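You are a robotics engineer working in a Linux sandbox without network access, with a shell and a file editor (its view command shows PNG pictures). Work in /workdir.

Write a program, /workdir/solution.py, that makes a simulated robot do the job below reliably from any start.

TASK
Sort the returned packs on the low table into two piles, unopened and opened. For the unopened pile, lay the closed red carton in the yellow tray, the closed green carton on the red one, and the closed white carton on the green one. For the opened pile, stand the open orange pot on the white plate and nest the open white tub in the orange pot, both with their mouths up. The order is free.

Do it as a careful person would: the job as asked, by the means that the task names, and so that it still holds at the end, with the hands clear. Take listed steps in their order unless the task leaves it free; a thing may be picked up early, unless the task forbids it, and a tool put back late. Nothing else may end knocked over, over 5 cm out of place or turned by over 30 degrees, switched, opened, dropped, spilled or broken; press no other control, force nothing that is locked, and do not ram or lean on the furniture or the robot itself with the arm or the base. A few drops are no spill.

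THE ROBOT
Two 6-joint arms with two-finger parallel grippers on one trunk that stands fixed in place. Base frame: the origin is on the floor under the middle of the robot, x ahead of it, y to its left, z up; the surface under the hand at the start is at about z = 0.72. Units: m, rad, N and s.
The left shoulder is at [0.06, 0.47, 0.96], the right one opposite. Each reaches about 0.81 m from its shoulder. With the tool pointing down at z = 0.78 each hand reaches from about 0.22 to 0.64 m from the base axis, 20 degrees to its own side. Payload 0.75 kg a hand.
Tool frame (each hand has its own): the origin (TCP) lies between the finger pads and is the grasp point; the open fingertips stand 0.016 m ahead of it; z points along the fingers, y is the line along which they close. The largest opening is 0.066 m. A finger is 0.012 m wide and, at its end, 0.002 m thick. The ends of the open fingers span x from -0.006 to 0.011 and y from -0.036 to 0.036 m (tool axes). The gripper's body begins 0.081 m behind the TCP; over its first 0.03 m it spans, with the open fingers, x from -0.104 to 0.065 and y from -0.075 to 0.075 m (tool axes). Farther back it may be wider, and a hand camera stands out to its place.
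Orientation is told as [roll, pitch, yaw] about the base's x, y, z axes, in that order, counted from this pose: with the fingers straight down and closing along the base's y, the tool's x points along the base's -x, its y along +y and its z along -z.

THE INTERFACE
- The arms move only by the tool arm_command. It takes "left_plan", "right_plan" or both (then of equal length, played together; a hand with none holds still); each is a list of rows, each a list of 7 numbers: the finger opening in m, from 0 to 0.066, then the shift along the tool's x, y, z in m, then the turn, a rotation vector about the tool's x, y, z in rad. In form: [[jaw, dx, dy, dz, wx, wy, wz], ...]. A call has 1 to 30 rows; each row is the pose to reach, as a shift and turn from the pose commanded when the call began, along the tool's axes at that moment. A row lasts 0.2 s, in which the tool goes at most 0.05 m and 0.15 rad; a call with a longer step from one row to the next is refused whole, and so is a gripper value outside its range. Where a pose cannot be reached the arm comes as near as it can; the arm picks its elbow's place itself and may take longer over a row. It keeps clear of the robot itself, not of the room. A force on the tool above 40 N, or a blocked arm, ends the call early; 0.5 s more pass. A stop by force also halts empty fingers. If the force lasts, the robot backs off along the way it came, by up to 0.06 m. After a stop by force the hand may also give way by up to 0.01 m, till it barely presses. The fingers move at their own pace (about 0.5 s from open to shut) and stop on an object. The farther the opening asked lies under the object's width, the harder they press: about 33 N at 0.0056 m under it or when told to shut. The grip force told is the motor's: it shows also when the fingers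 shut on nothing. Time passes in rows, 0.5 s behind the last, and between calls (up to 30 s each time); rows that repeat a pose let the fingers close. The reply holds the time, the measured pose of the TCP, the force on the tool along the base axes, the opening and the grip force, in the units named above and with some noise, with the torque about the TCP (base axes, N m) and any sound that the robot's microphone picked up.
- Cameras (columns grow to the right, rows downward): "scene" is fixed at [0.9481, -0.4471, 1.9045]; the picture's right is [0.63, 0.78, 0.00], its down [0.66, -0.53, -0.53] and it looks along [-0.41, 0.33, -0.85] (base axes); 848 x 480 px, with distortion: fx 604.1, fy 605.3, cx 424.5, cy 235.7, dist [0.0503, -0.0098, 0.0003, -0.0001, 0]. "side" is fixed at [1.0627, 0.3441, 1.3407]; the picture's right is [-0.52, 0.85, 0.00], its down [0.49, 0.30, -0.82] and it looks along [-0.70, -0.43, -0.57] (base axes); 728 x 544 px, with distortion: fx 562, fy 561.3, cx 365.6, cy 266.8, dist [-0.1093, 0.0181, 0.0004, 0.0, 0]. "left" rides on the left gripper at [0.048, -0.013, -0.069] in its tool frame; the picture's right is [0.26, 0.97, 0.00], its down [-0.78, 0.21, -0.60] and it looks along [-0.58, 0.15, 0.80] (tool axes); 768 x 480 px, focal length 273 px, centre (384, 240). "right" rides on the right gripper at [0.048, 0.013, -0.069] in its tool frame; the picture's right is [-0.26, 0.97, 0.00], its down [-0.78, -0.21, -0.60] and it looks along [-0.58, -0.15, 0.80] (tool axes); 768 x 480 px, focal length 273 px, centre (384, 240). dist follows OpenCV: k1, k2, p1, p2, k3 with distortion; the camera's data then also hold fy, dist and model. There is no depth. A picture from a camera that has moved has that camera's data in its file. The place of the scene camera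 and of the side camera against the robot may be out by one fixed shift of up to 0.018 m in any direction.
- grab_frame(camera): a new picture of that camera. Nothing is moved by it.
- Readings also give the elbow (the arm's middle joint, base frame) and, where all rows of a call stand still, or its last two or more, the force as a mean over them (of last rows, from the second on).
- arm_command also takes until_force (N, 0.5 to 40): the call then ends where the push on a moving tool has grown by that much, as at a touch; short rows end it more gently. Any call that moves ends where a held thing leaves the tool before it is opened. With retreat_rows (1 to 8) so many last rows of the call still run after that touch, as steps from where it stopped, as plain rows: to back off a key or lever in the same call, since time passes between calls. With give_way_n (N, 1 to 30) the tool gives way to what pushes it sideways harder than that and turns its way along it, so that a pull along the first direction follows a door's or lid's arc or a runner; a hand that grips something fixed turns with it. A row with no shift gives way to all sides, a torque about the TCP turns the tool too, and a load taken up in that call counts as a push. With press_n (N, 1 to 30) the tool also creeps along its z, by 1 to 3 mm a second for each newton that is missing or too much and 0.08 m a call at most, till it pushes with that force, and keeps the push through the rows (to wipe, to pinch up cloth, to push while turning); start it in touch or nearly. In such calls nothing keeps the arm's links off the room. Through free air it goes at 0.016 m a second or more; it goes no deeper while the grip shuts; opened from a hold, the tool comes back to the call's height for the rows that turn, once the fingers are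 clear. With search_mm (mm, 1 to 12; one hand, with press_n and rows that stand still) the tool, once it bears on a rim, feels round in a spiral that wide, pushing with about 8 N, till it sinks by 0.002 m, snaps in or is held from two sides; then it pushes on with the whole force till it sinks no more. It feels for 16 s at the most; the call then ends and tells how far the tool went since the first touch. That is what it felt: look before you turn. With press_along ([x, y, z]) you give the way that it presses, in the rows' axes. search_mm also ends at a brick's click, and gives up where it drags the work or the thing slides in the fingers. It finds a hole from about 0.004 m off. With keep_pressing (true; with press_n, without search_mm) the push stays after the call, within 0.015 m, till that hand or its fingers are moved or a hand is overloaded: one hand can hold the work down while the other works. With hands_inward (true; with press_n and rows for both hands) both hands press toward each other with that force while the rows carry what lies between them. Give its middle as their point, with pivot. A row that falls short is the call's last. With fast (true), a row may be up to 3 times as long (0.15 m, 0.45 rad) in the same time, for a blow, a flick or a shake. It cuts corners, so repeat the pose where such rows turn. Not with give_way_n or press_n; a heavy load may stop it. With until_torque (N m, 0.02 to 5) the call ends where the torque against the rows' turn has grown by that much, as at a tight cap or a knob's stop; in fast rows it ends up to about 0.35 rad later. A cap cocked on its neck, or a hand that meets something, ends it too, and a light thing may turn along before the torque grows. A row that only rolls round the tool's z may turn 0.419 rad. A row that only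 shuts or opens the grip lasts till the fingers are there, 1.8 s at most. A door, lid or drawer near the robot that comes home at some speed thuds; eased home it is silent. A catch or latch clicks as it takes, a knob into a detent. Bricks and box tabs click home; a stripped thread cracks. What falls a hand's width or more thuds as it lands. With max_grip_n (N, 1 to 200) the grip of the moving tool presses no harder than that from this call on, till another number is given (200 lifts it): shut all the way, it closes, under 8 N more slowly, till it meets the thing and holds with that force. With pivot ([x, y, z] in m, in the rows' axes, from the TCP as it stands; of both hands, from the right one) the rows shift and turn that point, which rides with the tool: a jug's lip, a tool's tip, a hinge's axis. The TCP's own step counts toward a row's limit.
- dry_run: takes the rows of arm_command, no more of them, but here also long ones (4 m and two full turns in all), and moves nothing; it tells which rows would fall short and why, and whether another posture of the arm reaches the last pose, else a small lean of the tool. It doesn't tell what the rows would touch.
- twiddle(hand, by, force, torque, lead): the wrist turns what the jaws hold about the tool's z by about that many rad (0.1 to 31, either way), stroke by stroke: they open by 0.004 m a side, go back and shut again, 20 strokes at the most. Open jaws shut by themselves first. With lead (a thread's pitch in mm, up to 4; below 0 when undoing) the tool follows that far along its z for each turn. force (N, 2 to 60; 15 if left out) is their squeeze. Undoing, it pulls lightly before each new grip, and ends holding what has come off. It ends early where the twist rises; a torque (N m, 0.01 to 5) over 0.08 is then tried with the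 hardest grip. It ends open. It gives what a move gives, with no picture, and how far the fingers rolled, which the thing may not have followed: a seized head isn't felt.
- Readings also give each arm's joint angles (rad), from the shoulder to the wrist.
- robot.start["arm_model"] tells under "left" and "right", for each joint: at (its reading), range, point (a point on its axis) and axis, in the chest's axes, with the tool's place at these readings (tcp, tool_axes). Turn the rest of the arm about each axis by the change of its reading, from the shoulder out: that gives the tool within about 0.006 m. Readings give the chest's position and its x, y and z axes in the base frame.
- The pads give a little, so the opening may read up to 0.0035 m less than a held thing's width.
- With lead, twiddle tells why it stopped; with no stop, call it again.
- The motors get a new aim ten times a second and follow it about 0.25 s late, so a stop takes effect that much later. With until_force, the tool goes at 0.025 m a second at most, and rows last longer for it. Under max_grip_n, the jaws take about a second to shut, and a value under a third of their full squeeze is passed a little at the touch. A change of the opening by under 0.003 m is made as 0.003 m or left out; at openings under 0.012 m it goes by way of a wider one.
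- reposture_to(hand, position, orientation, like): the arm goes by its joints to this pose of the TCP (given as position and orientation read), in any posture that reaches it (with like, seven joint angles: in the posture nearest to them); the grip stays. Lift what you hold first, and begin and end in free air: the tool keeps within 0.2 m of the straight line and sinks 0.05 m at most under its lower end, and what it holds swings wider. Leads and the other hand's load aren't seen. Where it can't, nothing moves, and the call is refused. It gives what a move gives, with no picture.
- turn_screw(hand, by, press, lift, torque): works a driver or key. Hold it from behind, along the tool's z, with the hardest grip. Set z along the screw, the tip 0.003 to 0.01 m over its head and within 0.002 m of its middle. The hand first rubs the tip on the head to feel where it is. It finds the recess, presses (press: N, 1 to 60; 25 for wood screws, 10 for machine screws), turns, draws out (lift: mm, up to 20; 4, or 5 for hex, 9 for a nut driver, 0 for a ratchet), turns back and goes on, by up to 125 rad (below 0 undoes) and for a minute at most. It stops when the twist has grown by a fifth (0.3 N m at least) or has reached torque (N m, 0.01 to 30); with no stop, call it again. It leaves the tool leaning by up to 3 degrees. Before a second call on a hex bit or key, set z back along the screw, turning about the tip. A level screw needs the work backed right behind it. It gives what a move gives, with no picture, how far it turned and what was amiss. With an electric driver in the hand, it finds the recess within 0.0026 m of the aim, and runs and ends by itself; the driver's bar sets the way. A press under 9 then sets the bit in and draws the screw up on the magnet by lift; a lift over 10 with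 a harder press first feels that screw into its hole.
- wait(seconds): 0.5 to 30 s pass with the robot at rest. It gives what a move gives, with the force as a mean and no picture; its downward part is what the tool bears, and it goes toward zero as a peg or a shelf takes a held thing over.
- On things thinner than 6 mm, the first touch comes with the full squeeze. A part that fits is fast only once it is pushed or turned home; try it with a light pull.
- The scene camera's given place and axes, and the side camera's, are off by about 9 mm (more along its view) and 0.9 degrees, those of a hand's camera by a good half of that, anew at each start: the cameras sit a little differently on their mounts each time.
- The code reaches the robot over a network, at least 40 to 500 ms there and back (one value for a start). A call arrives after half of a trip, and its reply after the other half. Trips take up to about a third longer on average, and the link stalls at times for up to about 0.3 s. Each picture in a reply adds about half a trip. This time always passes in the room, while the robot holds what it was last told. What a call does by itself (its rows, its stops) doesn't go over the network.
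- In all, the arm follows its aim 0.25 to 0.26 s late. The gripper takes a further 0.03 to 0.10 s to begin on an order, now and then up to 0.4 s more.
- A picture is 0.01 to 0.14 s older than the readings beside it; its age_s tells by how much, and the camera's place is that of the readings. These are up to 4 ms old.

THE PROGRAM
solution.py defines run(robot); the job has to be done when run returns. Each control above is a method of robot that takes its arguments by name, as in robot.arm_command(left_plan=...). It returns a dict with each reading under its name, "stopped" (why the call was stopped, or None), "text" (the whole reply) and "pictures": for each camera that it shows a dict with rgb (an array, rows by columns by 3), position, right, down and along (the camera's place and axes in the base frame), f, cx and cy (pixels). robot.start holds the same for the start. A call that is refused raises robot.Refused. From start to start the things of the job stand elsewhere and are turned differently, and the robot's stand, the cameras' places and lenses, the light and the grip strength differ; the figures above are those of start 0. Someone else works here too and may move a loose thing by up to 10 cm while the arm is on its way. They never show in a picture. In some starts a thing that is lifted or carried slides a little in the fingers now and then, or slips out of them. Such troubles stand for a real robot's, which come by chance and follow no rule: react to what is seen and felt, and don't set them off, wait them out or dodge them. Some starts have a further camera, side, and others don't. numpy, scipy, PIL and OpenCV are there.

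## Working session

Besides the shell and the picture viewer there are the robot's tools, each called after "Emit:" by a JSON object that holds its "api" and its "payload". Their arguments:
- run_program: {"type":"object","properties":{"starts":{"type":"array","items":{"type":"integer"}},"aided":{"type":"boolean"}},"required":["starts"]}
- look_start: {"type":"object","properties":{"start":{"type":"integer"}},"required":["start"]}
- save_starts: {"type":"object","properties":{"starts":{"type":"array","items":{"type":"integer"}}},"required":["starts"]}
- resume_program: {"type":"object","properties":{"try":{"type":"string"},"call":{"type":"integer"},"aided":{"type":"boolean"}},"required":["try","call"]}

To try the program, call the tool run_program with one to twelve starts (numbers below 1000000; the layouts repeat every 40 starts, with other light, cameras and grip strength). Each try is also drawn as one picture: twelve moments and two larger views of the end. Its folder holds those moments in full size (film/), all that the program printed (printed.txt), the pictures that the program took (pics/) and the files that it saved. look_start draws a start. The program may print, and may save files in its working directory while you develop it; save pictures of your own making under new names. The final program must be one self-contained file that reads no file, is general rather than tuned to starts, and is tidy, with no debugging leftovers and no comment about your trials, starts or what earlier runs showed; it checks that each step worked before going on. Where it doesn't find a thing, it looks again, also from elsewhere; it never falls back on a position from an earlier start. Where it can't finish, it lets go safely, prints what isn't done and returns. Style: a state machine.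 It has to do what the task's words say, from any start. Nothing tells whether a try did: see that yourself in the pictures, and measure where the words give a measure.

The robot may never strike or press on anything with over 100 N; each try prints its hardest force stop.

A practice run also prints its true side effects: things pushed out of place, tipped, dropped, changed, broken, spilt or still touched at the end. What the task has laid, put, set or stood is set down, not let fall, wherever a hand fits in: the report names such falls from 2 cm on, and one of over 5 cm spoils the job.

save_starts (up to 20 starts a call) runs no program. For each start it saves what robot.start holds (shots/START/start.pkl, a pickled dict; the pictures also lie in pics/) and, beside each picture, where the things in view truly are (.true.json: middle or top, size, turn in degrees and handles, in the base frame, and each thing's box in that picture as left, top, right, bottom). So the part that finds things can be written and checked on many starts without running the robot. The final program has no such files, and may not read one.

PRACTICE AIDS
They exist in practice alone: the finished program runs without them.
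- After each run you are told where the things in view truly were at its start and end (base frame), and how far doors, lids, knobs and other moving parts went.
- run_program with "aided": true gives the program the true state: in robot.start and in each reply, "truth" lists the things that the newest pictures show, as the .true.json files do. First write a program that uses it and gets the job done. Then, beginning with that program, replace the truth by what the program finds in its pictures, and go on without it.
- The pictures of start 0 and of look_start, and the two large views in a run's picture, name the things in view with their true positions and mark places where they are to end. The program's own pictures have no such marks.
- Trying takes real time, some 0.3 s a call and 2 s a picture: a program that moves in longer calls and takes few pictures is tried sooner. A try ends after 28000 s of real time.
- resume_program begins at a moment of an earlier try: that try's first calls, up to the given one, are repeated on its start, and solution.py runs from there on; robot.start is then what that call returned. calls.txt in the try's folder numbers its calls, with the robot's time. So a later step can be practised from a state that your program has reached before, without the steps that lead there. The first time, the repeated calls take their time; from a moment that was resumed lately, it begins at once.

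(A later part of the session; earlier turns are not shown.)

```bash
cd /workdir/dev; wc -l parts/*; cat parts/0_head.py parts/1_shapes.py
```

```text
   109 parts/0_head.py
   229 parts/1_shapes.py
   373 parts/2_view.py
   170 parts/3_search.py
    79 parts/4_kin.py
   199 parts/5_arm.py
   342 parts/6_map.py
   423 parts/7_plan.py
   333 parts/8_job.py
    85 parts/9_debug.py
  2342 total
"""Sort the returned packs into an unopened pile and an opened pile.

The program is a state machine (class Job).  It finds the things by fitting their outlines to
the pictures, plans a grasp that suits both the pick and the place, steers the last centimetres
with the hand's camera, and checks every step before it takes the next one.
"""
import itertools
from collections import Counter
from dataclasses import dataclass, field
from enum import Enum, auto

import cv2
import numpy as np
from scipy.linalg import block_diag
from scipy.optimize import minimize
from scipy.sparse.csgraph import dijkstra
from scipy.spatial.transform import Rotation
from scipy.stats import qmc

PILES = (("plate", "pot", "tub"), ("tray", "red", "green", "white"))
LABELS = {"plate": "white plate", "pot": "orange pot", "tub": "white tub", "tray": "yellow tray",
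          "red": "red carton", "green": "green carton", "white": "white carton"}
TABLE_Z = 0.72
HANDS = ("left", "right")
SIDE = {"left": 1.0, "right": -1.0}
JAW_OPEN = 0.066
GRIP_POINT = np.array([0.004, 0.0, 0.008])
DOWN = np.array([0.0, 0.0, -1.0])


# ---------------------------------------------------------------------------------------------
# Poses (4 x 4 matrices)
# ---------------------------------------------------------------------------------------------

def make_pose(position=(0.0, 0.0, 0.0), rotation=None):
    pose = np.eye(4)
    pose[:3, 3] = position
    if rotation is not None:
        pose[:3, :3] = rotation
    return pose


def turn(vector):
    return Rotation.from_rotvec(vector).as_matrix()


def turn_vector(rotation):
    return Rotation.from_matrix(rotation).as_rotvec()


def upright(x, y, z, yaw=0.0):
    c, s = np.cos(yaw), np.sin(yaw)
    return np.array([[c, -s, 0, x], [s, c, 0, y], [0, 0, 1, z], [0, 0, 0, 1.0]])


def inverse(pose):
    return make_pose(-pose[:3, :3].T @ pose[:3, 3], pose[:3, :3].T)


def apply(pose, points):
    """The points as one pose carries them, or as each of an array of poses does."""
    if pose.ndim == 3:
        return points @ pose[:, :3, :3].transpose(0, 2, 1) + pose[:, None, :3, 3]
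    return np.asarray(points) @ pose[:3, :3].T + pose[:3, 3]


def nudged(pose, twist):
    """The pose shifted by twist[:3] and turned about its own origin by twist[3:]."""
    return make_pose(pose[:3, 3] + twist[:3], turn(twist[3:]) @ pose[:3, :3])


def difference(pose, other):
    """The twist that nudges other onto pose."""
    return np.r_[pose[:3, 3] - other[:3, 3], turn_vector(pose[:3, :3] @ other[:3, :3].T)]


def shifted(pose, shift):
    return make_pose(pose[:3, 3] + shift, pose[:3, :3])


def lifted(poses, height):
    return make_pose((0.0, 0.0, height)) @ poses


def yaw_of(pose):
    return np.arctan2(pose[1, 0] - pose[0, 1], pose[0, 0] + pose[1, 1])


def tilt_of(pose):
    return np.arccos(np.clip(pose[2, 2], -1.0, 1.0))


def levelled(pose):
    return upright(*pose[:3, 3], yaw_of(pose))


def apart(pose, other):
    """The level distance between two poses."""
    return np.linalg.norm(pose[:2, 3] - other[:2, 3])


def unit(vectors):
    return vectors / np.maximum(np.linalg.norm(vectors, axis=-1, keepdims=True), 1e-12)


def ramp(value, zero, one):
    return np.clip((value - zero) / (one - zero), 0.0, 1.0)


# ---------------------------------------------------------------------------------------------
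# The things.  Each has its origin in the middle of its foot, x along its length and z up.
# edges(eye) gives the points of the edges that face a camera, their directions, and their kinds.
# ---------------------------------------------------------------------------------------------

OUTLINE, FOOT, CREASE = range(3)
WALL = 0.002


def segment(start, end, kind, count):
    start, end = np.asarray(start, float), np.asarray(end, float)
    steps = (np.arange(count) + 0.75) / (count + 0.5)
    return (start + steps[:, None] * (end - start), np.tile(unit(end - start), (count, 1)),
            np.full(count, kind))


def joined(parts):
    return tuple(np.concatenate(column) for column in zip(*parts))


def circle(count):
    angles = np.arange(count) * 2 * np.pi / count
    return np.c_[np.cos(angles), np.sin(angles), np.zeros(count)]


class Box:
    """A carton or, with a floor, an open tray."""
    is_round = False

    def __init__(self, length, width, height, floor=None, taper=0.0):
        self.length, self.width, self.height = length, width, height
        self.is_open = floor is not None
        self.seat = floor if self.is_open else height
        self.half = np.array([length, width]) / 2
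        self.radius = np.linalg.norm(self.half)
        signs = np.array([[1, -1], [1, 1], [-1, 1], [-1, -1]])
        self.top = np.c_[signs * self.half, np.full(4, height)]
        self.foot = np.c_[signs * (self.half - taper), np.zeros(4)]
        self.hull = np.r_[self.top, self.foot]
        self.normals = np.cross(np.roll(self.top, -1, 0) - self.top, self.top - self.foot)

    def edges(self, eye):
        facing = ((eye - self.top) * self.normals).sum(1) > 0
        from_above, from_below = eye[2] > self.height, eye[2] < 0
        parts = []
        for i in range(4):
            j = (i + 1) % 4
            if facing[i] or from_above:
                kind = CREASE if facing[i] and from_above else OUTLINE
                parts.append(segment(self.top[i], self.top[j], kind, 10 + 4 * (i % 2)))
            if facing[i] or from_below:
                kind = CREASE if facing[i] and from_below else FOOT
                parts.append(segment(self.foot[i], self.foot[j], kind, 10 + 4 * (i % 2)))
            if facing[i] or facing[i - 1]:
                kind = CREASE if facing[i] and facing[i - 1] else OUTLINE
                parts.append(segment(self.foot[i], self.top[i], kind, 7))
        return joined(parts)

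    def crossing(self, origins, rays):
        """Where rays enter and leave the footprint, as fractions of their length."""
        safe = np.where(np.abs(rays[:, :2]) < 1e-9, 1e-9, rays[:, :2])
        first, second = (-self.half - origins[:, :2]) / safe, (self.half - origins[:, :2]) / safe
        return np.minimum(first, second).max(1), np.maximum(first, second).min(1)

    def outside(self, points):
        """The signed level distance of points from the footprint."""
        over = np.abs(points[..., :2]) - self.half
        return np.linalg.norm(np.maximum(over, 0), axis=-1) + np.minimum(over.max(-1), 0)


class Cup:
    """A round, open thing: pot, tub or plate."""
    is_round = True
    is_open = True

    def __init__(self, radius, foot_radius, height, floor):
        self.radius, self.foot_radius, self.height, self.seat = radius, foot_radius, height, floor
        self.top = circle(16) * radius + [0, 0, height]
        self.foot = circle(16) * foot_radius
        self.hull = np.r_[self.top, self.foot]

    def edges(self, eye):
        ring = circle(64)
        along = np.cross([0, 0, 1], ring)
        flare = (self.radius - self.foot_radius) / self.height
        rim = ring * self.radius + [0, 0, self.height]
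        if flare > 1:
            return rim, along, np.full(len(rim), OUTLINE)
        reach = self.foot_radius + flare * eye[2]
        facing = ring @ eye > reach
        parts = [(rim, along, np.where(facing, CREASE, OUTLINE)),
                 (ring[facing] * self.foot_radius, along[facing], np.full(facing.sum(), FOOT))]
        if 0 < facing.sum() < len(ring):
            bearing, spread = np.arctan2(eye[1], eye[0]), np.arccos(reach / np.hypot(*eye[:2]))
            for angle in (bearing - spread, bearing + spread):
                out = np.array([np.cos(angle), np.sin(angle), 0.0])
                parts.append(segment(out * self.foot_radius,
                                     out * self.radius + [0, 0, self.height], OUTLINE, 12))
        if self.seat < 0.01 and self.height < eye[2] < 0.25:
            floor = ring * (self.foot_radius - WALL) + [0, 0, self.seat]
            mouth = floor + (eye - floor) * (self.height - self.seat) / (eye[2] - self.seat)
            seen = self.outside(mouth) < -2 * WALL
            parts.append((floor[seen], along[seen], np.full(seen.sum(), CREASE)))
        return joined(parts)

    def crossing(self, origins, rays):
        a = np.maximum((rays[:, :2] ** 2).sum(1), 1e-12)
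        b = (rays[:, :2] * origins[:, :2]).sum(1)
        square = b * b - a * ((origins[:, :2] ** 2).sum(1) - self.radius ** 2)
        root = np.sign(square) * np.sqrt(np.abs(square))
        return (-b - root) / a, (-b + root) / a

    def outside(self, points):
        return np.linalg.norm(points[..., :2], axis=-1) - self.radius


SHAPES = {
    "tray": Box(0.199, 0.139, 0.045, floor=0.003, taper=0.003),
    "pot": Cup(0.0495, 0.0450, 0.060, floor=0.004),
    "red": Box(0.090, 0.045, 0.030),
    "green": Box(0.070, 0.050, 0.040),
    "plate": Cup(0.0996, 0.060, 0.020, floor=0.006),
    "tub": Cup(0.0436, 0.0403, 0.070, floor=0.030),
    "white": Box(0.080, 0.040, 0.060),
}

CARTONS = ("red", "green", "white")

# A carton's own axes as it lies upright or upside down, on either side, and on either end.
FLIPPED = np.array([-1, 1, -1])
LYING_WAYS = [turn(np.pi / 2 * axis).round() * signs
              for axis in np.array([[0, 0, 0], [1, 0, 0], [0, 1, 0]]) for signs in (1, FLIPPED)]
LEANING = 0.12

# The cordless drill that stands on the table, as boxes (x from, x to, half width, z from, z to):
# its bulk, and its purple parts, and the dark ones that may hide them.
DRILL_BULK = [(-0.070, 0.050, 0.039, 0.0, 0.080), (-0.065, 0.012, 0.022, 0.080, 0.180),
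              (-0.126, -0.088, 0.027, 0.178, 0.238), (-0.088, 0.070, 0.033, 0.173, 0.245),
              (-0.075, 0.015, 0.025, 0.245, 0.258), (0.070, 0.155, 0.020, 0.190, 0.230)]
DRILL_PURPLE = [(-0.059, 0.040, 0.032, 0.060, 0.072), (-0.036, -0.014, 0.011, 0.080, 0.183),
                (-0.086, 0.028, 0.023, 0.197, 0.230), (-0.061, 0.008, 0.012, 0.238, 0.255)]
DRILL_BLACK = [(-0.123, -0.086, 0.022, 0.183, 0.233), (-0.055, -0.036, 0.013, 0.097, 0.161),
               (0.030, 0.085, 0.020, 0.190, 0.230)]


def spread(level, height, tilt, yaw):
    """A covariance of the six twist components."""
    return np.diag(np.array([level, level, height, tilt, tilt, yaw]) ** 2)


@dataclass
class Thing:
    """A thing with the shape that it has as it lies; axes are its own axes in that shape's."""
    name: str
    shape: object
    pose: np.ndarray
    axes: np.ndarray = field(default_factory=lambda: np.eye(3))

    def at(self, pose):
        return Thing(self.name, self.shape, pose, self.axes)

    @property
    def middle(self):
        """The pose of the thing's middle, with its own axes."""
        return self.pose @ make_pose((0.0, 0.0, self.shape.height / 2), self.axes)

    @property
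    def leans(self):
        return tilt_of(self.pose) > LEANING

    @property
    def stand(self):
        """The pose, made level unless the thing leans."""
        return self.pose if self.leans else levelled(self.pose)

    @property
    def turns_to_upright(self):
        """How many quarter turns in the fingers it takes to bring the top up."""
        return 0 if self.axes[2, 2] > 0.5 else 1 if abs(self.axes[2, 0]) > 0.5 else 2

    @property
    def bottom(self):
        return apply(self.pose, self.shape.hull)[:, 2].min()

    def distance(self, points):
        """How far points are from the thing; the tray counts by its walls alone."""
        local = apply(inverse(self.pose), points)
        level = self.shape.outside(local)
        above = np.maximum(local[..., 2] - self.shape.height, -local[..., 2])
        if self.name == "tray":
            level = np.maximum(level, -0.004 - level)
        return np.hypot(np.maximum(level, 0), np.maximum(above, 0)) + np.minimum(np.maximum(level, above), 0)

    @property
    def seat(self):
        """The height at which another thing rests in or on this one."""
        return self.pose[2, 3] + self.shape.seat

    def hides(self, points, eye):
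        """Which of the points the thing hides from the eye."""
        shape, local = self.shape, inverse(self.pose)
        origins = apply(local, points)
        rays = apply(local, eye) - origins
        enter, leave = shape.crossing(origins, rays)
        z_enter = origins[:, 2] + np.maximum(enter, 0) * rays[:, 2]
        z_leave = origins[:, 2] + np.minimum(leave, 1) * rays[:, 2]
        hidden = ((leave > np.maximum(enter, 0)) & (enter < 1) & (np.maximum(z_enter, z_leave) > 0)
                  & (np.minimum(z_enter, z_leave) < shape.height - 0.001))
        if shape.is_open:
            within = (enter < 0) & (origins[:, 2] > shape.seat / 2)
            hidden &= ~within | (z_leave < shape.height)
        return hidden


def lying(name, middle):
    """The thing with its middle at a pose; a carton is taken to lie on its lowest face."""
    shape, axes = SHAPES[name], np.eye(3)
    if name in CARTONS:
        axes = max(LYING_WAYS, key=lambda way: middle[2, :3] @ way[2])
        shape = Box(*np.abs(axes @ [shape.length, shape.width, shape.height]))
    return Thing(name, shape, middle @ inverse(make_pose((0.0, 0.0, shape.height / 2), axes)), axes)


def drill_parts(pose):
    return [Thing("drill", Box(x_to - x_from, 2 * half, z_to - z_from),
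                  pose @ upright((x_from + x_to) / 2, 0.0, z_from))
            for x_from, x_to, half, z_from, z_to in DRILL_BULK]
```

```bash
cd /workdir/dev; cat parts/2_view.py parts/3_search.py
```

```text
# ---------------------------------------------------------------------------------------------
# Pictures
# ---------------------------------------------------------------------------------------------

# Hue in degrees (zero, one, one, zero) and saturation (zero, one) of the coloured things.
COLOURS = {
    "red": ((-22, -12, 7, 13), (0.42, 0.58)),
    "pot": ((4, 11, 27, 33), (0.55, 0.72)),
    "tray": ((27, 33, 56, 64), (0.52, 0.68)),
    "green": ((88, 106, 155, 170), (0.30, 0.46)),
    "drill": ((-95, -80, -35, -22), (0.18, 0.30)),
}

# Corners of a finger in tool axes, y counted outward from its gripping face.
FINGER_EDGES = np.array([[[8.9, 0.0, 14.6], [-1.3, -0.1, 14.2]],
                         [[8.2, 2.1, 14.6], [15.7, 17.9, -22.0]],
                         [[-1.3, -0.1, 14.2], [-24.8, 6.4, -50.0]]]) / 1000
FINGER_PARTS = [np.r_[FINGER_EDGES.reshape(-1, 3), np.array(
                    [[23, 28, -41], [25, 28, -52], [22, 28, -62], [22, 0, -62], [24, 0, -45], [-25, 0, -62]]) / 1000],
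                np.array(list(itertools.product((-25, 21), (-4, 42), (-62, -78)))) / 1000]


def finger_points(points, side, gap):
    return (points + [0, gap / 2, 0]) * [1, side, 1]


def camera_pose(picture):
    axes = np.array([picture["right"], picture["down"], picture["along"]], float).T
    return make_pose(picture["position"], Rotation.from_matrix(axes).as_matrix())


def sample(image, pixels):
    """The image's values at a 2-D array of pixel places."""
    grid = np.ascontiguousarray(pixels, np.float32)
    return cv2.remap(image, grid, None, cv2.INTER_LINEAR, borderMode=cv2.BORDER_REPLICATE)


def behind(balls, points, eye):
    """Which of the points the balls hide from the eye."""
    rays, centres = points - eye, balls[:, :3] - eye
    along = np.clip(unit(rays) @ centres.T, 0, np.linalg.norm(rays, axis=1, keepdims=True))
    misses = np.linalg.norm(unit(rays)[:, None] * along[..., None] - centres, axis=-1)
    return (misses < balls[:, 3]).any(1)


class View:
    """A picture.  Its camera sits at mount on a carrier: the tool, or a point of the room."""

    def __init__(self, picture, carrier, mount, gap=None):
        self.rgb = np.asarray(picture["rgb"], np.float32)[..., :3]
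        self.carrier, self.mount, self.gap = carrier, mount, gap
        self.focal = np.array([picture["f"], picture.get("fy", picture["f"])])
        self.centre = np.array([picture["cx"], picture["cy"]]) - 0.5
        self.radial = np.asarray(picture.get("dist", (0.0, 0.0)))[:2]
        self.size = np.array(self.rgb.shape[1::-1])
        self.layers, self.balls = {}, np.zeros((0, 4))

    @property
    def pose(self):
        return self.carrier @ self.mount

    def pixels(self, local):
        """Where points given in the camera's axes show; those behind it land far outside."""
        flat = local[..., :2] / np.maximum(local[..., 2:], 1e-3)
        square = np.minimum((flat ** 2).sum(-1, keepdims=True), 1.5)
        flat = flat * (1 + self.radial[0] * square + self.radial[1] * square ** 2)
        return np.clip(flat * self.focal + self.centre, -2e4, 2e4)

    def project(self, points):
        return self.pixels(apply(inverse(self.pose), points))

    def on_level(self, pixels, z):
        """Where the rays of pixels meet the level z."""
        flat = (pixels - self.centre) / self.focal
        square = (flat ** 2).sum(-1, keepdims=True)
        flat = flat / (1 + self.radial[0] * square + self.radial[1] * square ** 2)
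        pose = self.pose
        rays = np.c_[flat, np.ones(len(flat))] @ pose[:3, :3].T
        return pose[:3, 3] + rays * (z - pose[2, 3]) / np.minimum(rays[:, 2:], -1e-3)

    def layer(self, key, make):
        if key not in self.layers:
            self.layers[key] = np.asarray(make(), np.float32)
        return self.layers[key]

    def tones(self, blur):
        """Brightness and two colour contrasts, on a scale where shade counts little."""
        def make():
            logs = np.log(cv2.GaussianBlur(self.rgb, (0, 0), blur) + 12)
            return cv2.transform(logs, np.array([[0.3, 0.5, 0.2], [1.5, -1.5, 0], [0.5, 0.5, -1]]))
        return self.layer(("tones", blur), make)

    def grain(self, blur):
        """The edges' directions (as doubled angles) and strength, smeared over blur pixels."""
        def sharp():
            dx, dy = (cv2.Sobel(self.tones(0.8), cv2.CV_32F, *order) / 8 for order in ((1, 0), (0, 1)))
            xx, yy, xy = (dx * dx).sum(2), (dy * dy).sum(2), (dx * dy).sum(2)
            return np.dstack([xx - yy, 2 * xy]) / (xx + yy + 0.06 ** 2)[..., None]
        return self.layer(("grain", blur), lambda: cv2.GaussianBlur(
            self.layer("grain", sharp), (0, 0), blur) * np.hypot(1, blur / 1.5))

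    def likeness(self, name):
        """For each pixel, from 0 to 1, how well it has the thing's colour."""
        hue, saturation, value = cv2.split(self.layer("hsv", lambda: cv2.cvtColor(
            cv2.GaussianBlur(self.rgb, (0, 0), 0.8) / 255, cv2.COLOR_RGB2HSV)))

        def coloured():
            (a, b, c, d), vivid = COLOURS[name]
            signed = np.where(hue > 220, hue - 360, hue)
            return (ramp(signed, a, b) * ramp(signed, d, c) * ramp(saturation, *vivid)
                    * ramp(value, 0.05, 0.12))

        def white():
            usual = np.median(value[::4, ::4][value[::4, ::4] > 0.15])
            return ramp(saturation, 0.40, 0.26) * ramp(value, 0.7 * usual, min(1.6 * usual, 0.95))

        if name == "finger":
            return self.layer(name, lambda: ramp(value, 0.36, 0.16) * ramp(saturation, 0.7, 0.4))
        return self.layer(name, coloured) if name in COLOURS else self.layer("white", white)

    def clear(self):
        """1 where the picture shows the room, 0 on the hand's own fingers and at the border."""
        def make():
            mask = np.zeros(self.rgb.shape[:2], np.uint8)
            mask[1:-1, 1:-1] = 1
            for side, part in itertools.product((-1, 1), FINGER_PARTS if self.gap is not None else ()):
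                local = apply(inverse(self.mount), finger_points(part, side, self.gap))
                cv2.fillConvexPoly(mask, cv2.convexHull(self.pixels(local).astype(np.int32)), 0)
            return cv2.erode(mask, np.ones((7, 7), np.uint8))
        return self.layer("clear", make)

    def shows(self, pixels):
        return sample(self.clear(), pixels) > 0.5


@dataclass
class Outline:
    """The edges of a thing as a view should show them."""
    points: np.ndarray
    pixels: np.ndarray
    normals: np.ndarray
    kinds: np.ndarray
    share: float


def projected_edges(view, points, directions, middle):
    """The pixels of edge points, and the edges' normals in the picture, pointing outward."""
    pixels = view.project(points)
    normals = unit(view.project(points + 1e-4 * directions) - pixels) @ [[0, 1], [-1, 0]]
    outward = view.project(points + 1e-3 * (points - middle)) - pixels
    return pixels, normals * np.where((normals * outward).sum(1, keepdims=True) < 0, -1, 1)


def in_sight(view, points, name, others):
    """Which points of the named thing the view shows."""
    eye = view.pose[:3, 3]
    seen = view.shows(view.project(points)[None])[0] & ~behind(view.balls, points, eye)
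    for other in others:
        if other.name != name:
            seen &= ~other.hides(points, eye)
    return seen


def outline_of(view, thing, others):
    shape, pose = thing.shape, thing.pose
    points, directions, kinds = shape.edges(apply(inverse(pose), view.pose[:3, 3]))
    points = apply(pose, points)
    pixels, normals = projected_edges(view, points, directions @ pose[:3, :3].T,
                                      apply(pose, [0, 0, 0.8 * shape.height]))
    seen = in_sight(view, points, thing.name, others)
    return Outline(points[seen], pixels[seen], normals[seen], kinds[seen], seen.mean())


def edge_evidence(view, name, outline, reach):
    """Offsets up to reach pixels along each normal, and how much each looks like the edge."""
    step = max(0.5, reach / 10)
    count = int(np.ceil(reach / step))
    offsets = np.arange(-count - 6, count + 7) * step
    places = outline.pixels[:, None] + offsets[:, None] * outline.normals[:, None]
    tones = sample(view.tones(0.8 if step < 1.2 else 1.6), places)
    likeness = sample(view.likeness(name), places)

    def at(values, shift):
        return values[:, 6 + shift:len(offsets) - 6 + shift]

    change = at(tones, -2) - at(tones, 2)
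    contrast = np.linalg.norm(change, axis=-1)
    inner = np.maximum(at(likeness, -3), at(likeness, -6))
    outer = np.minimum(at(likeness, 3), at(likeness, 6))
    if name in COLOURS or name == "finger":
        border = 0.25 * (1 - outer) + 0.75 * np.clip(inner - outer, 0, 1)
        crease = 0.15 + 0.6 * np.maximum(inner, outer)
    else:
        border = crease = np.where(change[..., 0] > 0, 0.55 + 0.45 * inner, 0.3)
    evidence = np.where(outline.kinds[:, None] == CREASE, crease, border)
    evidence = evidence * contrast ** 2 / (contrast ** 2 + 0.12 ** 2)
    visible = view.shows(places)
    return offsets[6:-6], evidence * at(visible, 0), contrast


def find_edges(view, name, outline, reach):
    """For each point, the offset in pixels to the likeliest edge nearby, and its weight."""
    offsets, evidence, contrast = edge_evidence(view, name, outline, reach)
    before, here, after = contrast[:, :-2], contrast[:, 1:-1], contrast[:, 2:]
    peaks = evidence[:, 1:-1] * ((here >= before) & (here > after))
    choice = peaks * np.sqrt(here) * np.exp(-0.5 * (offsets[1:-1] / (0.7 * reach)) ** 2)
    best = np.arange(len(choice)), choice.argmax(1)
    bend = np.minimum(before[best] - 2 * here[best] + after[best], -1e-6)
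    fraction = np.clip(0.5 * (before[best] - after[best]) / bend, -0.5, 0.5)
    return offsets[1:-1][best[1]] + fraction * (offsets[1] - offsets[0]), peaks[best]


def pixel_gradients(view, outline):
    """By how many pixels each edge moves along its normal for each metre that its point moves."""
    pose = view.pose
    local = apply(inverse(pose), outline.points)
    scaled = outline.normals * view.focal / local[:, 2:]
    return np.c_[scaled, -(scaled * local[:, :2]).sum(1) / local[:, 2]] @ pose[:3, :3].T


def twist_rows(gradients, points, origin):
    return np.c_[gradients, np.cross(points - origin, gradients)]


def edge_misfits(view, thing, others, reach):
    """Points of a thing's edges, how their offsets from the picture's edges grow as they move,
    these offsets and their weights; or None if too little of it shows."""
    outline = outline_of(view, thing, others)
    if len(outline.points) < 6:
        return None
    offsets, weights = find_edges(view, thing.name, outline, reach)
    gradients = pixel_gradients(view, outline)
    noise = np.hypot(reach / 4, 0.0005 * np.linalg.norm(gradients, axis=1))
    return (outline.points, gradients / noise[:, None], offsets / noise,
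            weights * np.where(outline.kinds == OUTLINE, 0.25, 0.12))


def fit(view, things, priors, doubt, others, reaches):
    """Fit the view's carrier and the things together to the picture's edges.

    priors are the poses known beforehand (the carrier's, then the things'), doubt is their joint
    covariance.  The others only hide things.  Leaves the view at the fitted pose; returns the
    fitted things and the new doubt.
    """
    states = [view.carrier] + [thing.pose for thing in things]
    normal = stiffness = np.linalg.inv(doubt)
    for reach in reaches:
        placed = [thing.at(state) for thing, state in zip(things, states[1:])]
        blocks = []
        for index, thing in enumerate(placed, 1):
            misfits = edge_misfits(view, thing, placed + others, reach)
            if misfits:
                points, gradients, offsets, weights = misfits
                rows = np.zeros((len(offsets), len(stiffness)))
                rows[:, :6] = -twist_rows(gradients, points, view.carrier[:3, 3])
                rows[:, 6 * index:6 * index + 6] = twist_rows(gradients, points, thing.pose[:3, 3])
                blocks.append((rows, offsets, weights))
        if not blocks:
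            break
        drift = np.concatenate([difference(*pair) for pair in zip(states, priors)])
        change, normal = robust_step(*joined(blocks), stiffness, drift)
        states = [nudged(state, twist) for state, twist in zip(states, change.reshape(-1, 6))]
        view.carrier = states[0]
    return [thing.at(state) for thing, state in zip(things, states[1:])], np.linalg.inv(normal)


def refine(views, thing, doubt, others, reaches):
    """Fit one thing to the edges in views whose own poses are taken as they are."""
    prior, stiffness = thing.pose, np.linalg.inv(doubt)
    for reach in reaches:
        misfits = list(filter(None, (edge_misfits(view, thing, others, reach) for view in views)))
        if misfits:
            points, gradients, offsets, weights = joined(misfits)
            change, _ = robust_step(twist_rows(gradients, points, thing.pose[:3, 3]), offsets, weights,
                                    stiffness, difference(thing.pose, prior))
            thing = thing.at(nudged(thing.pose, change))
    return thing


def robust_step(rows, offsets, weights, stiffness, drift):
    """A least-squares step with a prior, in which stray edges lose their say."""
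    change = np.zeros(len(stiffness))
    for scale in (4.0, 2.5, 1.5, 1.2):
        trust = weights / (1 + ((offsets - rows @ change) / scale) ** 2) ** 1.5
        normal = rows.T @ (rows * trust[:, None]) + stiffness
        change = np.linalg.solve(normal, rows.T @ (trust * offsets) - stiffness @ drift)
    return change, normal


def agreement(view, thing, others):
    """A thing's outline, and for each of its points how well the picture bears it out and its say."""
    outline = outline_of(view, thing, others)
    if len(outline.points) < 6:
        return None
    offsets, weights = find_edges(view, thing.name, outline, 3)
    slack = np.hypot(1.2, 0.0007 * np.linalg.norm(pixel_gradients(view, outline), axis=1))
    borne = ramp(weights, 0.03, 0.3) * np.exp(-0.5 * (offsets / slack) ** 2)
    return outline, borne, np.where(outline.kinds == OUTLINE, 1.0, 0.4)


def support(view, thing, others):
    """How well the picture bears out a thing's edges (0 to 1), and the share of them in view."""
    found = agreement(view, thing, others)
    return (np.average(found[1], weights=found[2]), found[0].share) if found else (0.0, 0.0)


def explained(view, thing, others):
    """How much edge a pose of a thing explains, less what it predicts in vain; no edge counts twice."""
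    found = agreement(view, thing, others)
    if not found:
        return 0.0
    outline, borne, say = found
    size = 0.003 * np.linalg.norm(pixel_gradients(view, outline), axis=1).mean()
    crowd = np.exp(-0.5 * ((outline.pixels[:, None] - outline.pixels) ** 2).sum(-1) / size ** 2).sum(1)
    return (say * (borne - 0.35) / crowd).sum()


@dataclass
class Label:
    """A picture of a carton's long side, a millimetre a pixel, and how many pixels each had in the view."""
    patch: np.ndarray
    sharpness: float

    def same_way_up(self, other):
        """Above 0 if the other label fits this one better as it is than upside down."""
        scores = [cv2.matchTemplate(self.patch, patch[2:-2, 2:-2], cv2.TM_CCOEFF_NORMED).max()
                  for patch in (other.patch, cv2.rotate(other.patch, cv2.ROTATE_180))]
        return (scores[0] - scores[1]) * max(*scores, 0.0) ** 2


def read_label(view, thing, others):
    """The label that a carton turns to a view, or None if that is hidden."""
    shape, middle = SHAPES[thing.name], thing.middle
    side = np.sign(apply(inverse(middle), view.pose[:3, 3])[1] or 1.0)
    along, up = np.meshgrid(*(np.arange(size / 2 - 0.002, 0.002 - size / 2, -0.001)
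                              for size in (shape.length, shape.height)))
    points = apply(middle, np.dstack([side * along, np.full_like(up, side * shape.width / 2), up]))
    if in_sight(view, points[3::6, 3::6].reshape(-1, 3), thing.name, others).mean() < 0.92:
        return None
    pixels = view.project(points)
    steps = np.array([np.diff(pixels, axis=axis).mean((0, 1)) for axis in (1, 0)])
    patch = sample(view.tones(0.5), pixels)
    return Label(patch - cv2.GaussianBlur(patch, (0, 0), 6), max(np.linalg.det(steps), 0) / np.linalg.norm(steps))


def calibrate_mount(shots, mount):
    """Find where a hand's camera truly sits from pictures of its fingers at several openings."""
    views = [(View(picture, np.eye(4), mount), gap) for picture, gap in shots]
    stiffness = np.linalg.inv(spread(0.004, 0.004, 0.007, 0.007))

    def descend(found, reaches):
        for reach in reaches:
            blocks = []
            for (view, gap), side in itertools.product(views, (-1, 1)):
                view.mount = found
                points, directions, kinds = joined(
                    [segment(*finger_points(ends, side, gap), OUTLINE, count)
                     for ends, count in zip(FINGER_EDGES, (8, 20, 20))])
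                middle = finger_points(np.array([0.003, 0.004, -0.005]), side, gap)
                outline = Outline(points, *projected_edges(view, points, directions, middle), kinds, 1.0)
                rows = -twist_rows(pixel_gradients(view, outline), points, found[:3, 3])
                blocks.append((rows, *find_edges(view, "finger", outline, reach)))
            rows, offsets, weights = joined(blocks)
            change, _ = robust_step(rows * 4 / reach, offsets * 4 / reach, 0.5 * weights,
                                    stiffness, difference(found, mount))
            found = nudged(found, change)
        return np.mean(weights * (np.abs(offsets) < 1)), found

    shifts = np.r_[np.zeros((1, 3)), 0.006 * np.eye(3), -0.006 * np.eye(3)]
    tries = [descend(shifted(mount, shift), (30, 20, 12, 6, 3, 2)) for shift in shifts]
    return max(tries, key=lambda attempt: attempt[0])[1]


# ---------------------------------------------------------------------------------------------
# Finding things
# ---------------------------------------------------------------------------------------------

WORKSPACE = np.array([[0.18, -0.62], [0.84, 0.62]])
SURE = 0.56


def grid(low, high, step):
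    axes = [np.arange(a, b + 1e-9, step) for a, b in zip(low, high)]
    return np.stack(np.meshgrid(*axes, indexing="ij"), -1).reshape(-1, len(axes))


def core(shape):
    """Points well within a thing's outline, most of them on its top."""
    top = np.r_[shape.top, (shape.top + np.roll(shape.top, 1, 0)) / 2][::1 + shape.is_round]
    return np.r_[top * [0.85, 0.85, 1], top * [0.55, 0.55, 1], top * [0.8, 0.8, 0.5]]


def colour_share(view, thing, others):
    """How much of what shows of the thing has its colour."""
    points = apply(thing.pose, core(thing.shape))
    pixels = view.project(points[in_sight(view, points, thing.name, others)])
    return sample(view.likeness(thing.name), pixels[None]).mean() if len(pixels) else 0.0


def attitudes(shape, tumbled):
    """Poses over the origin in which a thing may rest: as it is or, tumbled, on any face or edge."""
    count = 1 if shape.is_round else 15 if tumbled else int(np.pi * shape.radius / 0.009)
    yaws = np.array([upright(0, 0, 0, yaw) for yaw in np.arange(count) * np.pi / count])
    if not tumbled:
        return yaws
    poses = []
    for axis, eighths in itertools.product(range(3), (0, 1, 2, 3, 5, 6, 7)):
        pose = make_pose(rotation=turn([eighths * np.pi / 8, 0, 0]) @ np.roll(np.eye(3), axis, 0))
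        pose = pose @ upright(0, 0, -shape.height / 2)
        poses.append(yaws @ lifted(pose, -apply(pose, shape.hull)[:, 2].min()))
    return np.concatenate(poses)


def sweep(view, thing, others, places, poses):
    """Rough scores of the thing's outline in each of the poses, set at each of some neighbouring places."""
    middle, eye, shape = places.mean(0), view.pose[:3, 3], thing.shape
    shifts = (places - middle)[:, None]
    probes = (places[::7, None] + circle(6) * shape.radius).reshape(-1, 3)
    hiders = [other for other in others if other.hides(probes, eye).any()]
    scale = view.focal[0] / np.linalg.norm(middle + [0, 0, shape.height] - eye)
    grain = view.grain(1.5 * 2 ** np.clip(np.round(np.log2(0.002 * scale)), 0, 2))
    likeness, scores = view.likeness(thing.name), []
    for pose in make_pose(middle) @ poses:
        points, directions, kinds = shape.edges(apply(inverse(pose), eye))
        points, directions = apply(pose, points[::2]), directions[::2] @ pose[:3, :3].T
        _, normals = projected_edges(view, points, directions, apply(pose, [0, 0, 0.8 * shape.height]))
        pixels = view.project(points + shifts)
        seen = view.shows(pixels)
        for other in hiders:
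            seen &= ~other.hides((points + shifts).reshape(-1, 3), eye).reshape(seen.shape)
        doubled = np.c_[normals[:, 0] ** 2 - normals[:, 1] ** 2, 2 * normals[:, 0] * normals[:, 1]]
        edges = np.minimum((sample(grain, pixels) * doubled).sum(-1), 0.7)
        border = kinds[::2] != CREASE
        step = max(3.0, 0.006 * scale) * normals[border]
        inner, outer = (sample(likeness, pixels[:, border] + way * step) for way in (-1, 1))
        colour = np.where(seen[:, border], inner - outer, 0.1).mean(1)
        scores.append(np.where(seen, edges, 0.15).mean(1) + colour * (0.8 if thing.name in COLOURS else 0.3))
    return np.array(scores)


def likely_places(views, thing, others, z, area, height):
    """The free places at the level z over which, at the given height, the views show the thing's colour."""
    places = grid(*area, 0.006)
    places = np.c_[places, np.full(len(places), z)]
    slim = -thing.shape.outside(np.zeros(3))
    for other in others:
        if abs(other.pose[2, 3] - z) < 0.002:
            places = places[other.shape.outside(apply(inverse(other.pose), places)) > slim - 0.02]
    if not len(places):
        return places
    tint = 0.0
    for view in views:
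        pixels = view.project(places[:, None] + circle(10) * 0.8 * slim + [0, 0, height])
        tint = tint + (sample(view.likeness(thing.name), pixels) * view.shows(pixels)).mean(1)
    return places[tint > max(0.12, (0.25 if thing.name == "tub" else 0.5) * tint.max())]


def mean_support(reports):
    """The support that some views give together, from their pairs of support and visible share."""
    borne, shares = np.transpose(reports)
    return borne @ shares / max(shares.sum(), 1e-6)


def search(views, thing, others, z, area=WORKSPACE, lean=0.01, tumbled=False):
    """Look for a thing that rests at the level z.  Returns its support and the thing there, or None."""
    poses = attitudes(thing.shape, tumbled)
    places = likely_places(views, thing, others, z, area, 0.025 if tumbled else thing.shape.height)
    tiles, rough = np.floor((places[:, :2] - area[0]) / 0.09) @ [1, 100], []
    for tile in np.unique(tiles):
        here = places[tiles == tile]
        scores = np.mean([sweep(view, thing, others, here, poses) for view in views], axis=0)
        rough += [(row.max(), shifted(pose, here[row.argmax()])) for pose, row in zip(poses, scores)]
    doubt = spread(0.01, 0.005, 0.25, 0.25) if tumbled else spread(0.01, 0.004, lean, 0.1)
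    best = (0.0, 0.0, None)
    for score, pose in sorted(rough, key=lambda entry: -entry[0])[:16 if tumbled else 5]:
        found = refine(views, lying(thing.name, thing.at(pose).middle), doubt, others, (10, 6, 4, 3, 2))
        reports = [support(view, found, others) for view in views]
        borne = (mean_support(reports) * ramp(max(share for _, share in reports), 0.15, 0.4)
                 * ramp(max(colour_share(view, found, others) for view in views), 0.02, 0.12))
        if borne + score > best[0]:
            best = (borne + score, borne, lying(thing.name, found.middle))
    _, borne, found = best
    if borne < SURE:
        return None
    if tumbled and found.leans:
        return borne, found
    top = views[0].project(apply(found.pose, [[0, 0, found.shape.height]]))
    x, y, _ = views[0].on_level(top, z + found.shape.height)[0]
    return borne, found.at(upright(x, y, z, yaw_of(found.pose)))


def box_corners(box):
    x_from, x_to, half, z_from, z_to = box
    return np.array(list(itertools.product((x_from, x_to), (-half, half), (z_from, z_to))))


def drill_match(view, pose, corners):
    """The purple that the drill would cover at a pose, and all purple shown or expected."""
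    purple = view.layer("purple", lambda: (view.likeness("drill") * view.clear())[::2, ::2])
    clear = view.layer("half clear", lambda: view.clear()[::2, ::2])
    local = apply(inverse(view.pose) @ pose, corners)
    if local[..., 2].min() < 0.03:
        return 0.0, cv2.sumElems(purple)[0]
    mask, pixels = np.zeros(purple.shape, np.uint8), (view.pixels(local) * 4).astype(np.int32)
    for index in np.argsort(-np.linalg.norm(local.mean(1), axis=1)):
        cv2.fillConvexPoly(mask, cv2.convexHull(pixels[index]), int(index < len(DRILL_PURPLE)), shift=3)
    both, shown = (cv2.mean(layer, mask)[0] * cv2.countNonZero(mask) for layer in (purple, clear))
    return both, cv2.sumElems(purple)[0] + 0.7 * (shown - both)


def find_drill(views, before=None):
    """The pose at which the drill best explains the purple in the views, or None."""
    corners = np.array([box_corners(box) for box in DRILL_PURPLE + DRILL_BLACK])
    middles = corners.mean(1, keepdims=True)
    probes = (middles + 0.6 * (corners - middles))[:len(DRILL_PURPLE)].reshape(-1, 3)
    places = grid(WORKSPACE[0] - 0.05, WORKSPACE[1] + 0.05, 0.015)
    shifts = np.c_[places, np.full(len(places), TABLE_Z)][:, None]

    def misfit(place):
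        pose = upright(*place[:2], TABLE_Z, place[2])
        both, either = np.transpose([drill_match(view, pose, corners) for view in views])
        return 1 - (both / np.sqrt(either + 100)).sum() / (either / np.sqrt(either + 100) + 1).sum()

    def refined(seed):
        simplex = seed + np.r_[np.zeros((1, 3)), np.diag([0.012, 0.012, 0.2])]
        return minimize(misfit, seed, method="Nelder-Mead", options={"initial_simplex": simplex, "maxfev": 70})

    seeds = []
    for yaw in np.arange(12) * np.pi / 6:
        scores = 0.0
        for view in views:
            pixels = view.project(apply(upright(0, 0, 0, yaw), probes) + shifts)
            scores = scores + (sample(view.likeness("drill"), pixels) * view.shows(pixels)).mean(1)
        seeds.append(np.r_[places[scores.argmax()], yaw])
    seeds = sorted(seeds, key=misfit)
    seeds = seeds[:5] if before is None else seeds[:2] + [np.r_[before[:2, 3], yaw_of(before)]]
    results = sorted(map(refined, seeds), key=lambda result: result.fun)
    place = results[0].x
    reversed_place = place + [-0.04 * np.cos(place[2]), -0.04 * np.sin(place[2]), np.pi]
    best = min(refined(place), refined(reversed_place), key=lambda result: result.fun)
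    return upright(*best.x[:2], TABLE_Z, best.x[2]) if best.fun < 0.75 else None
```

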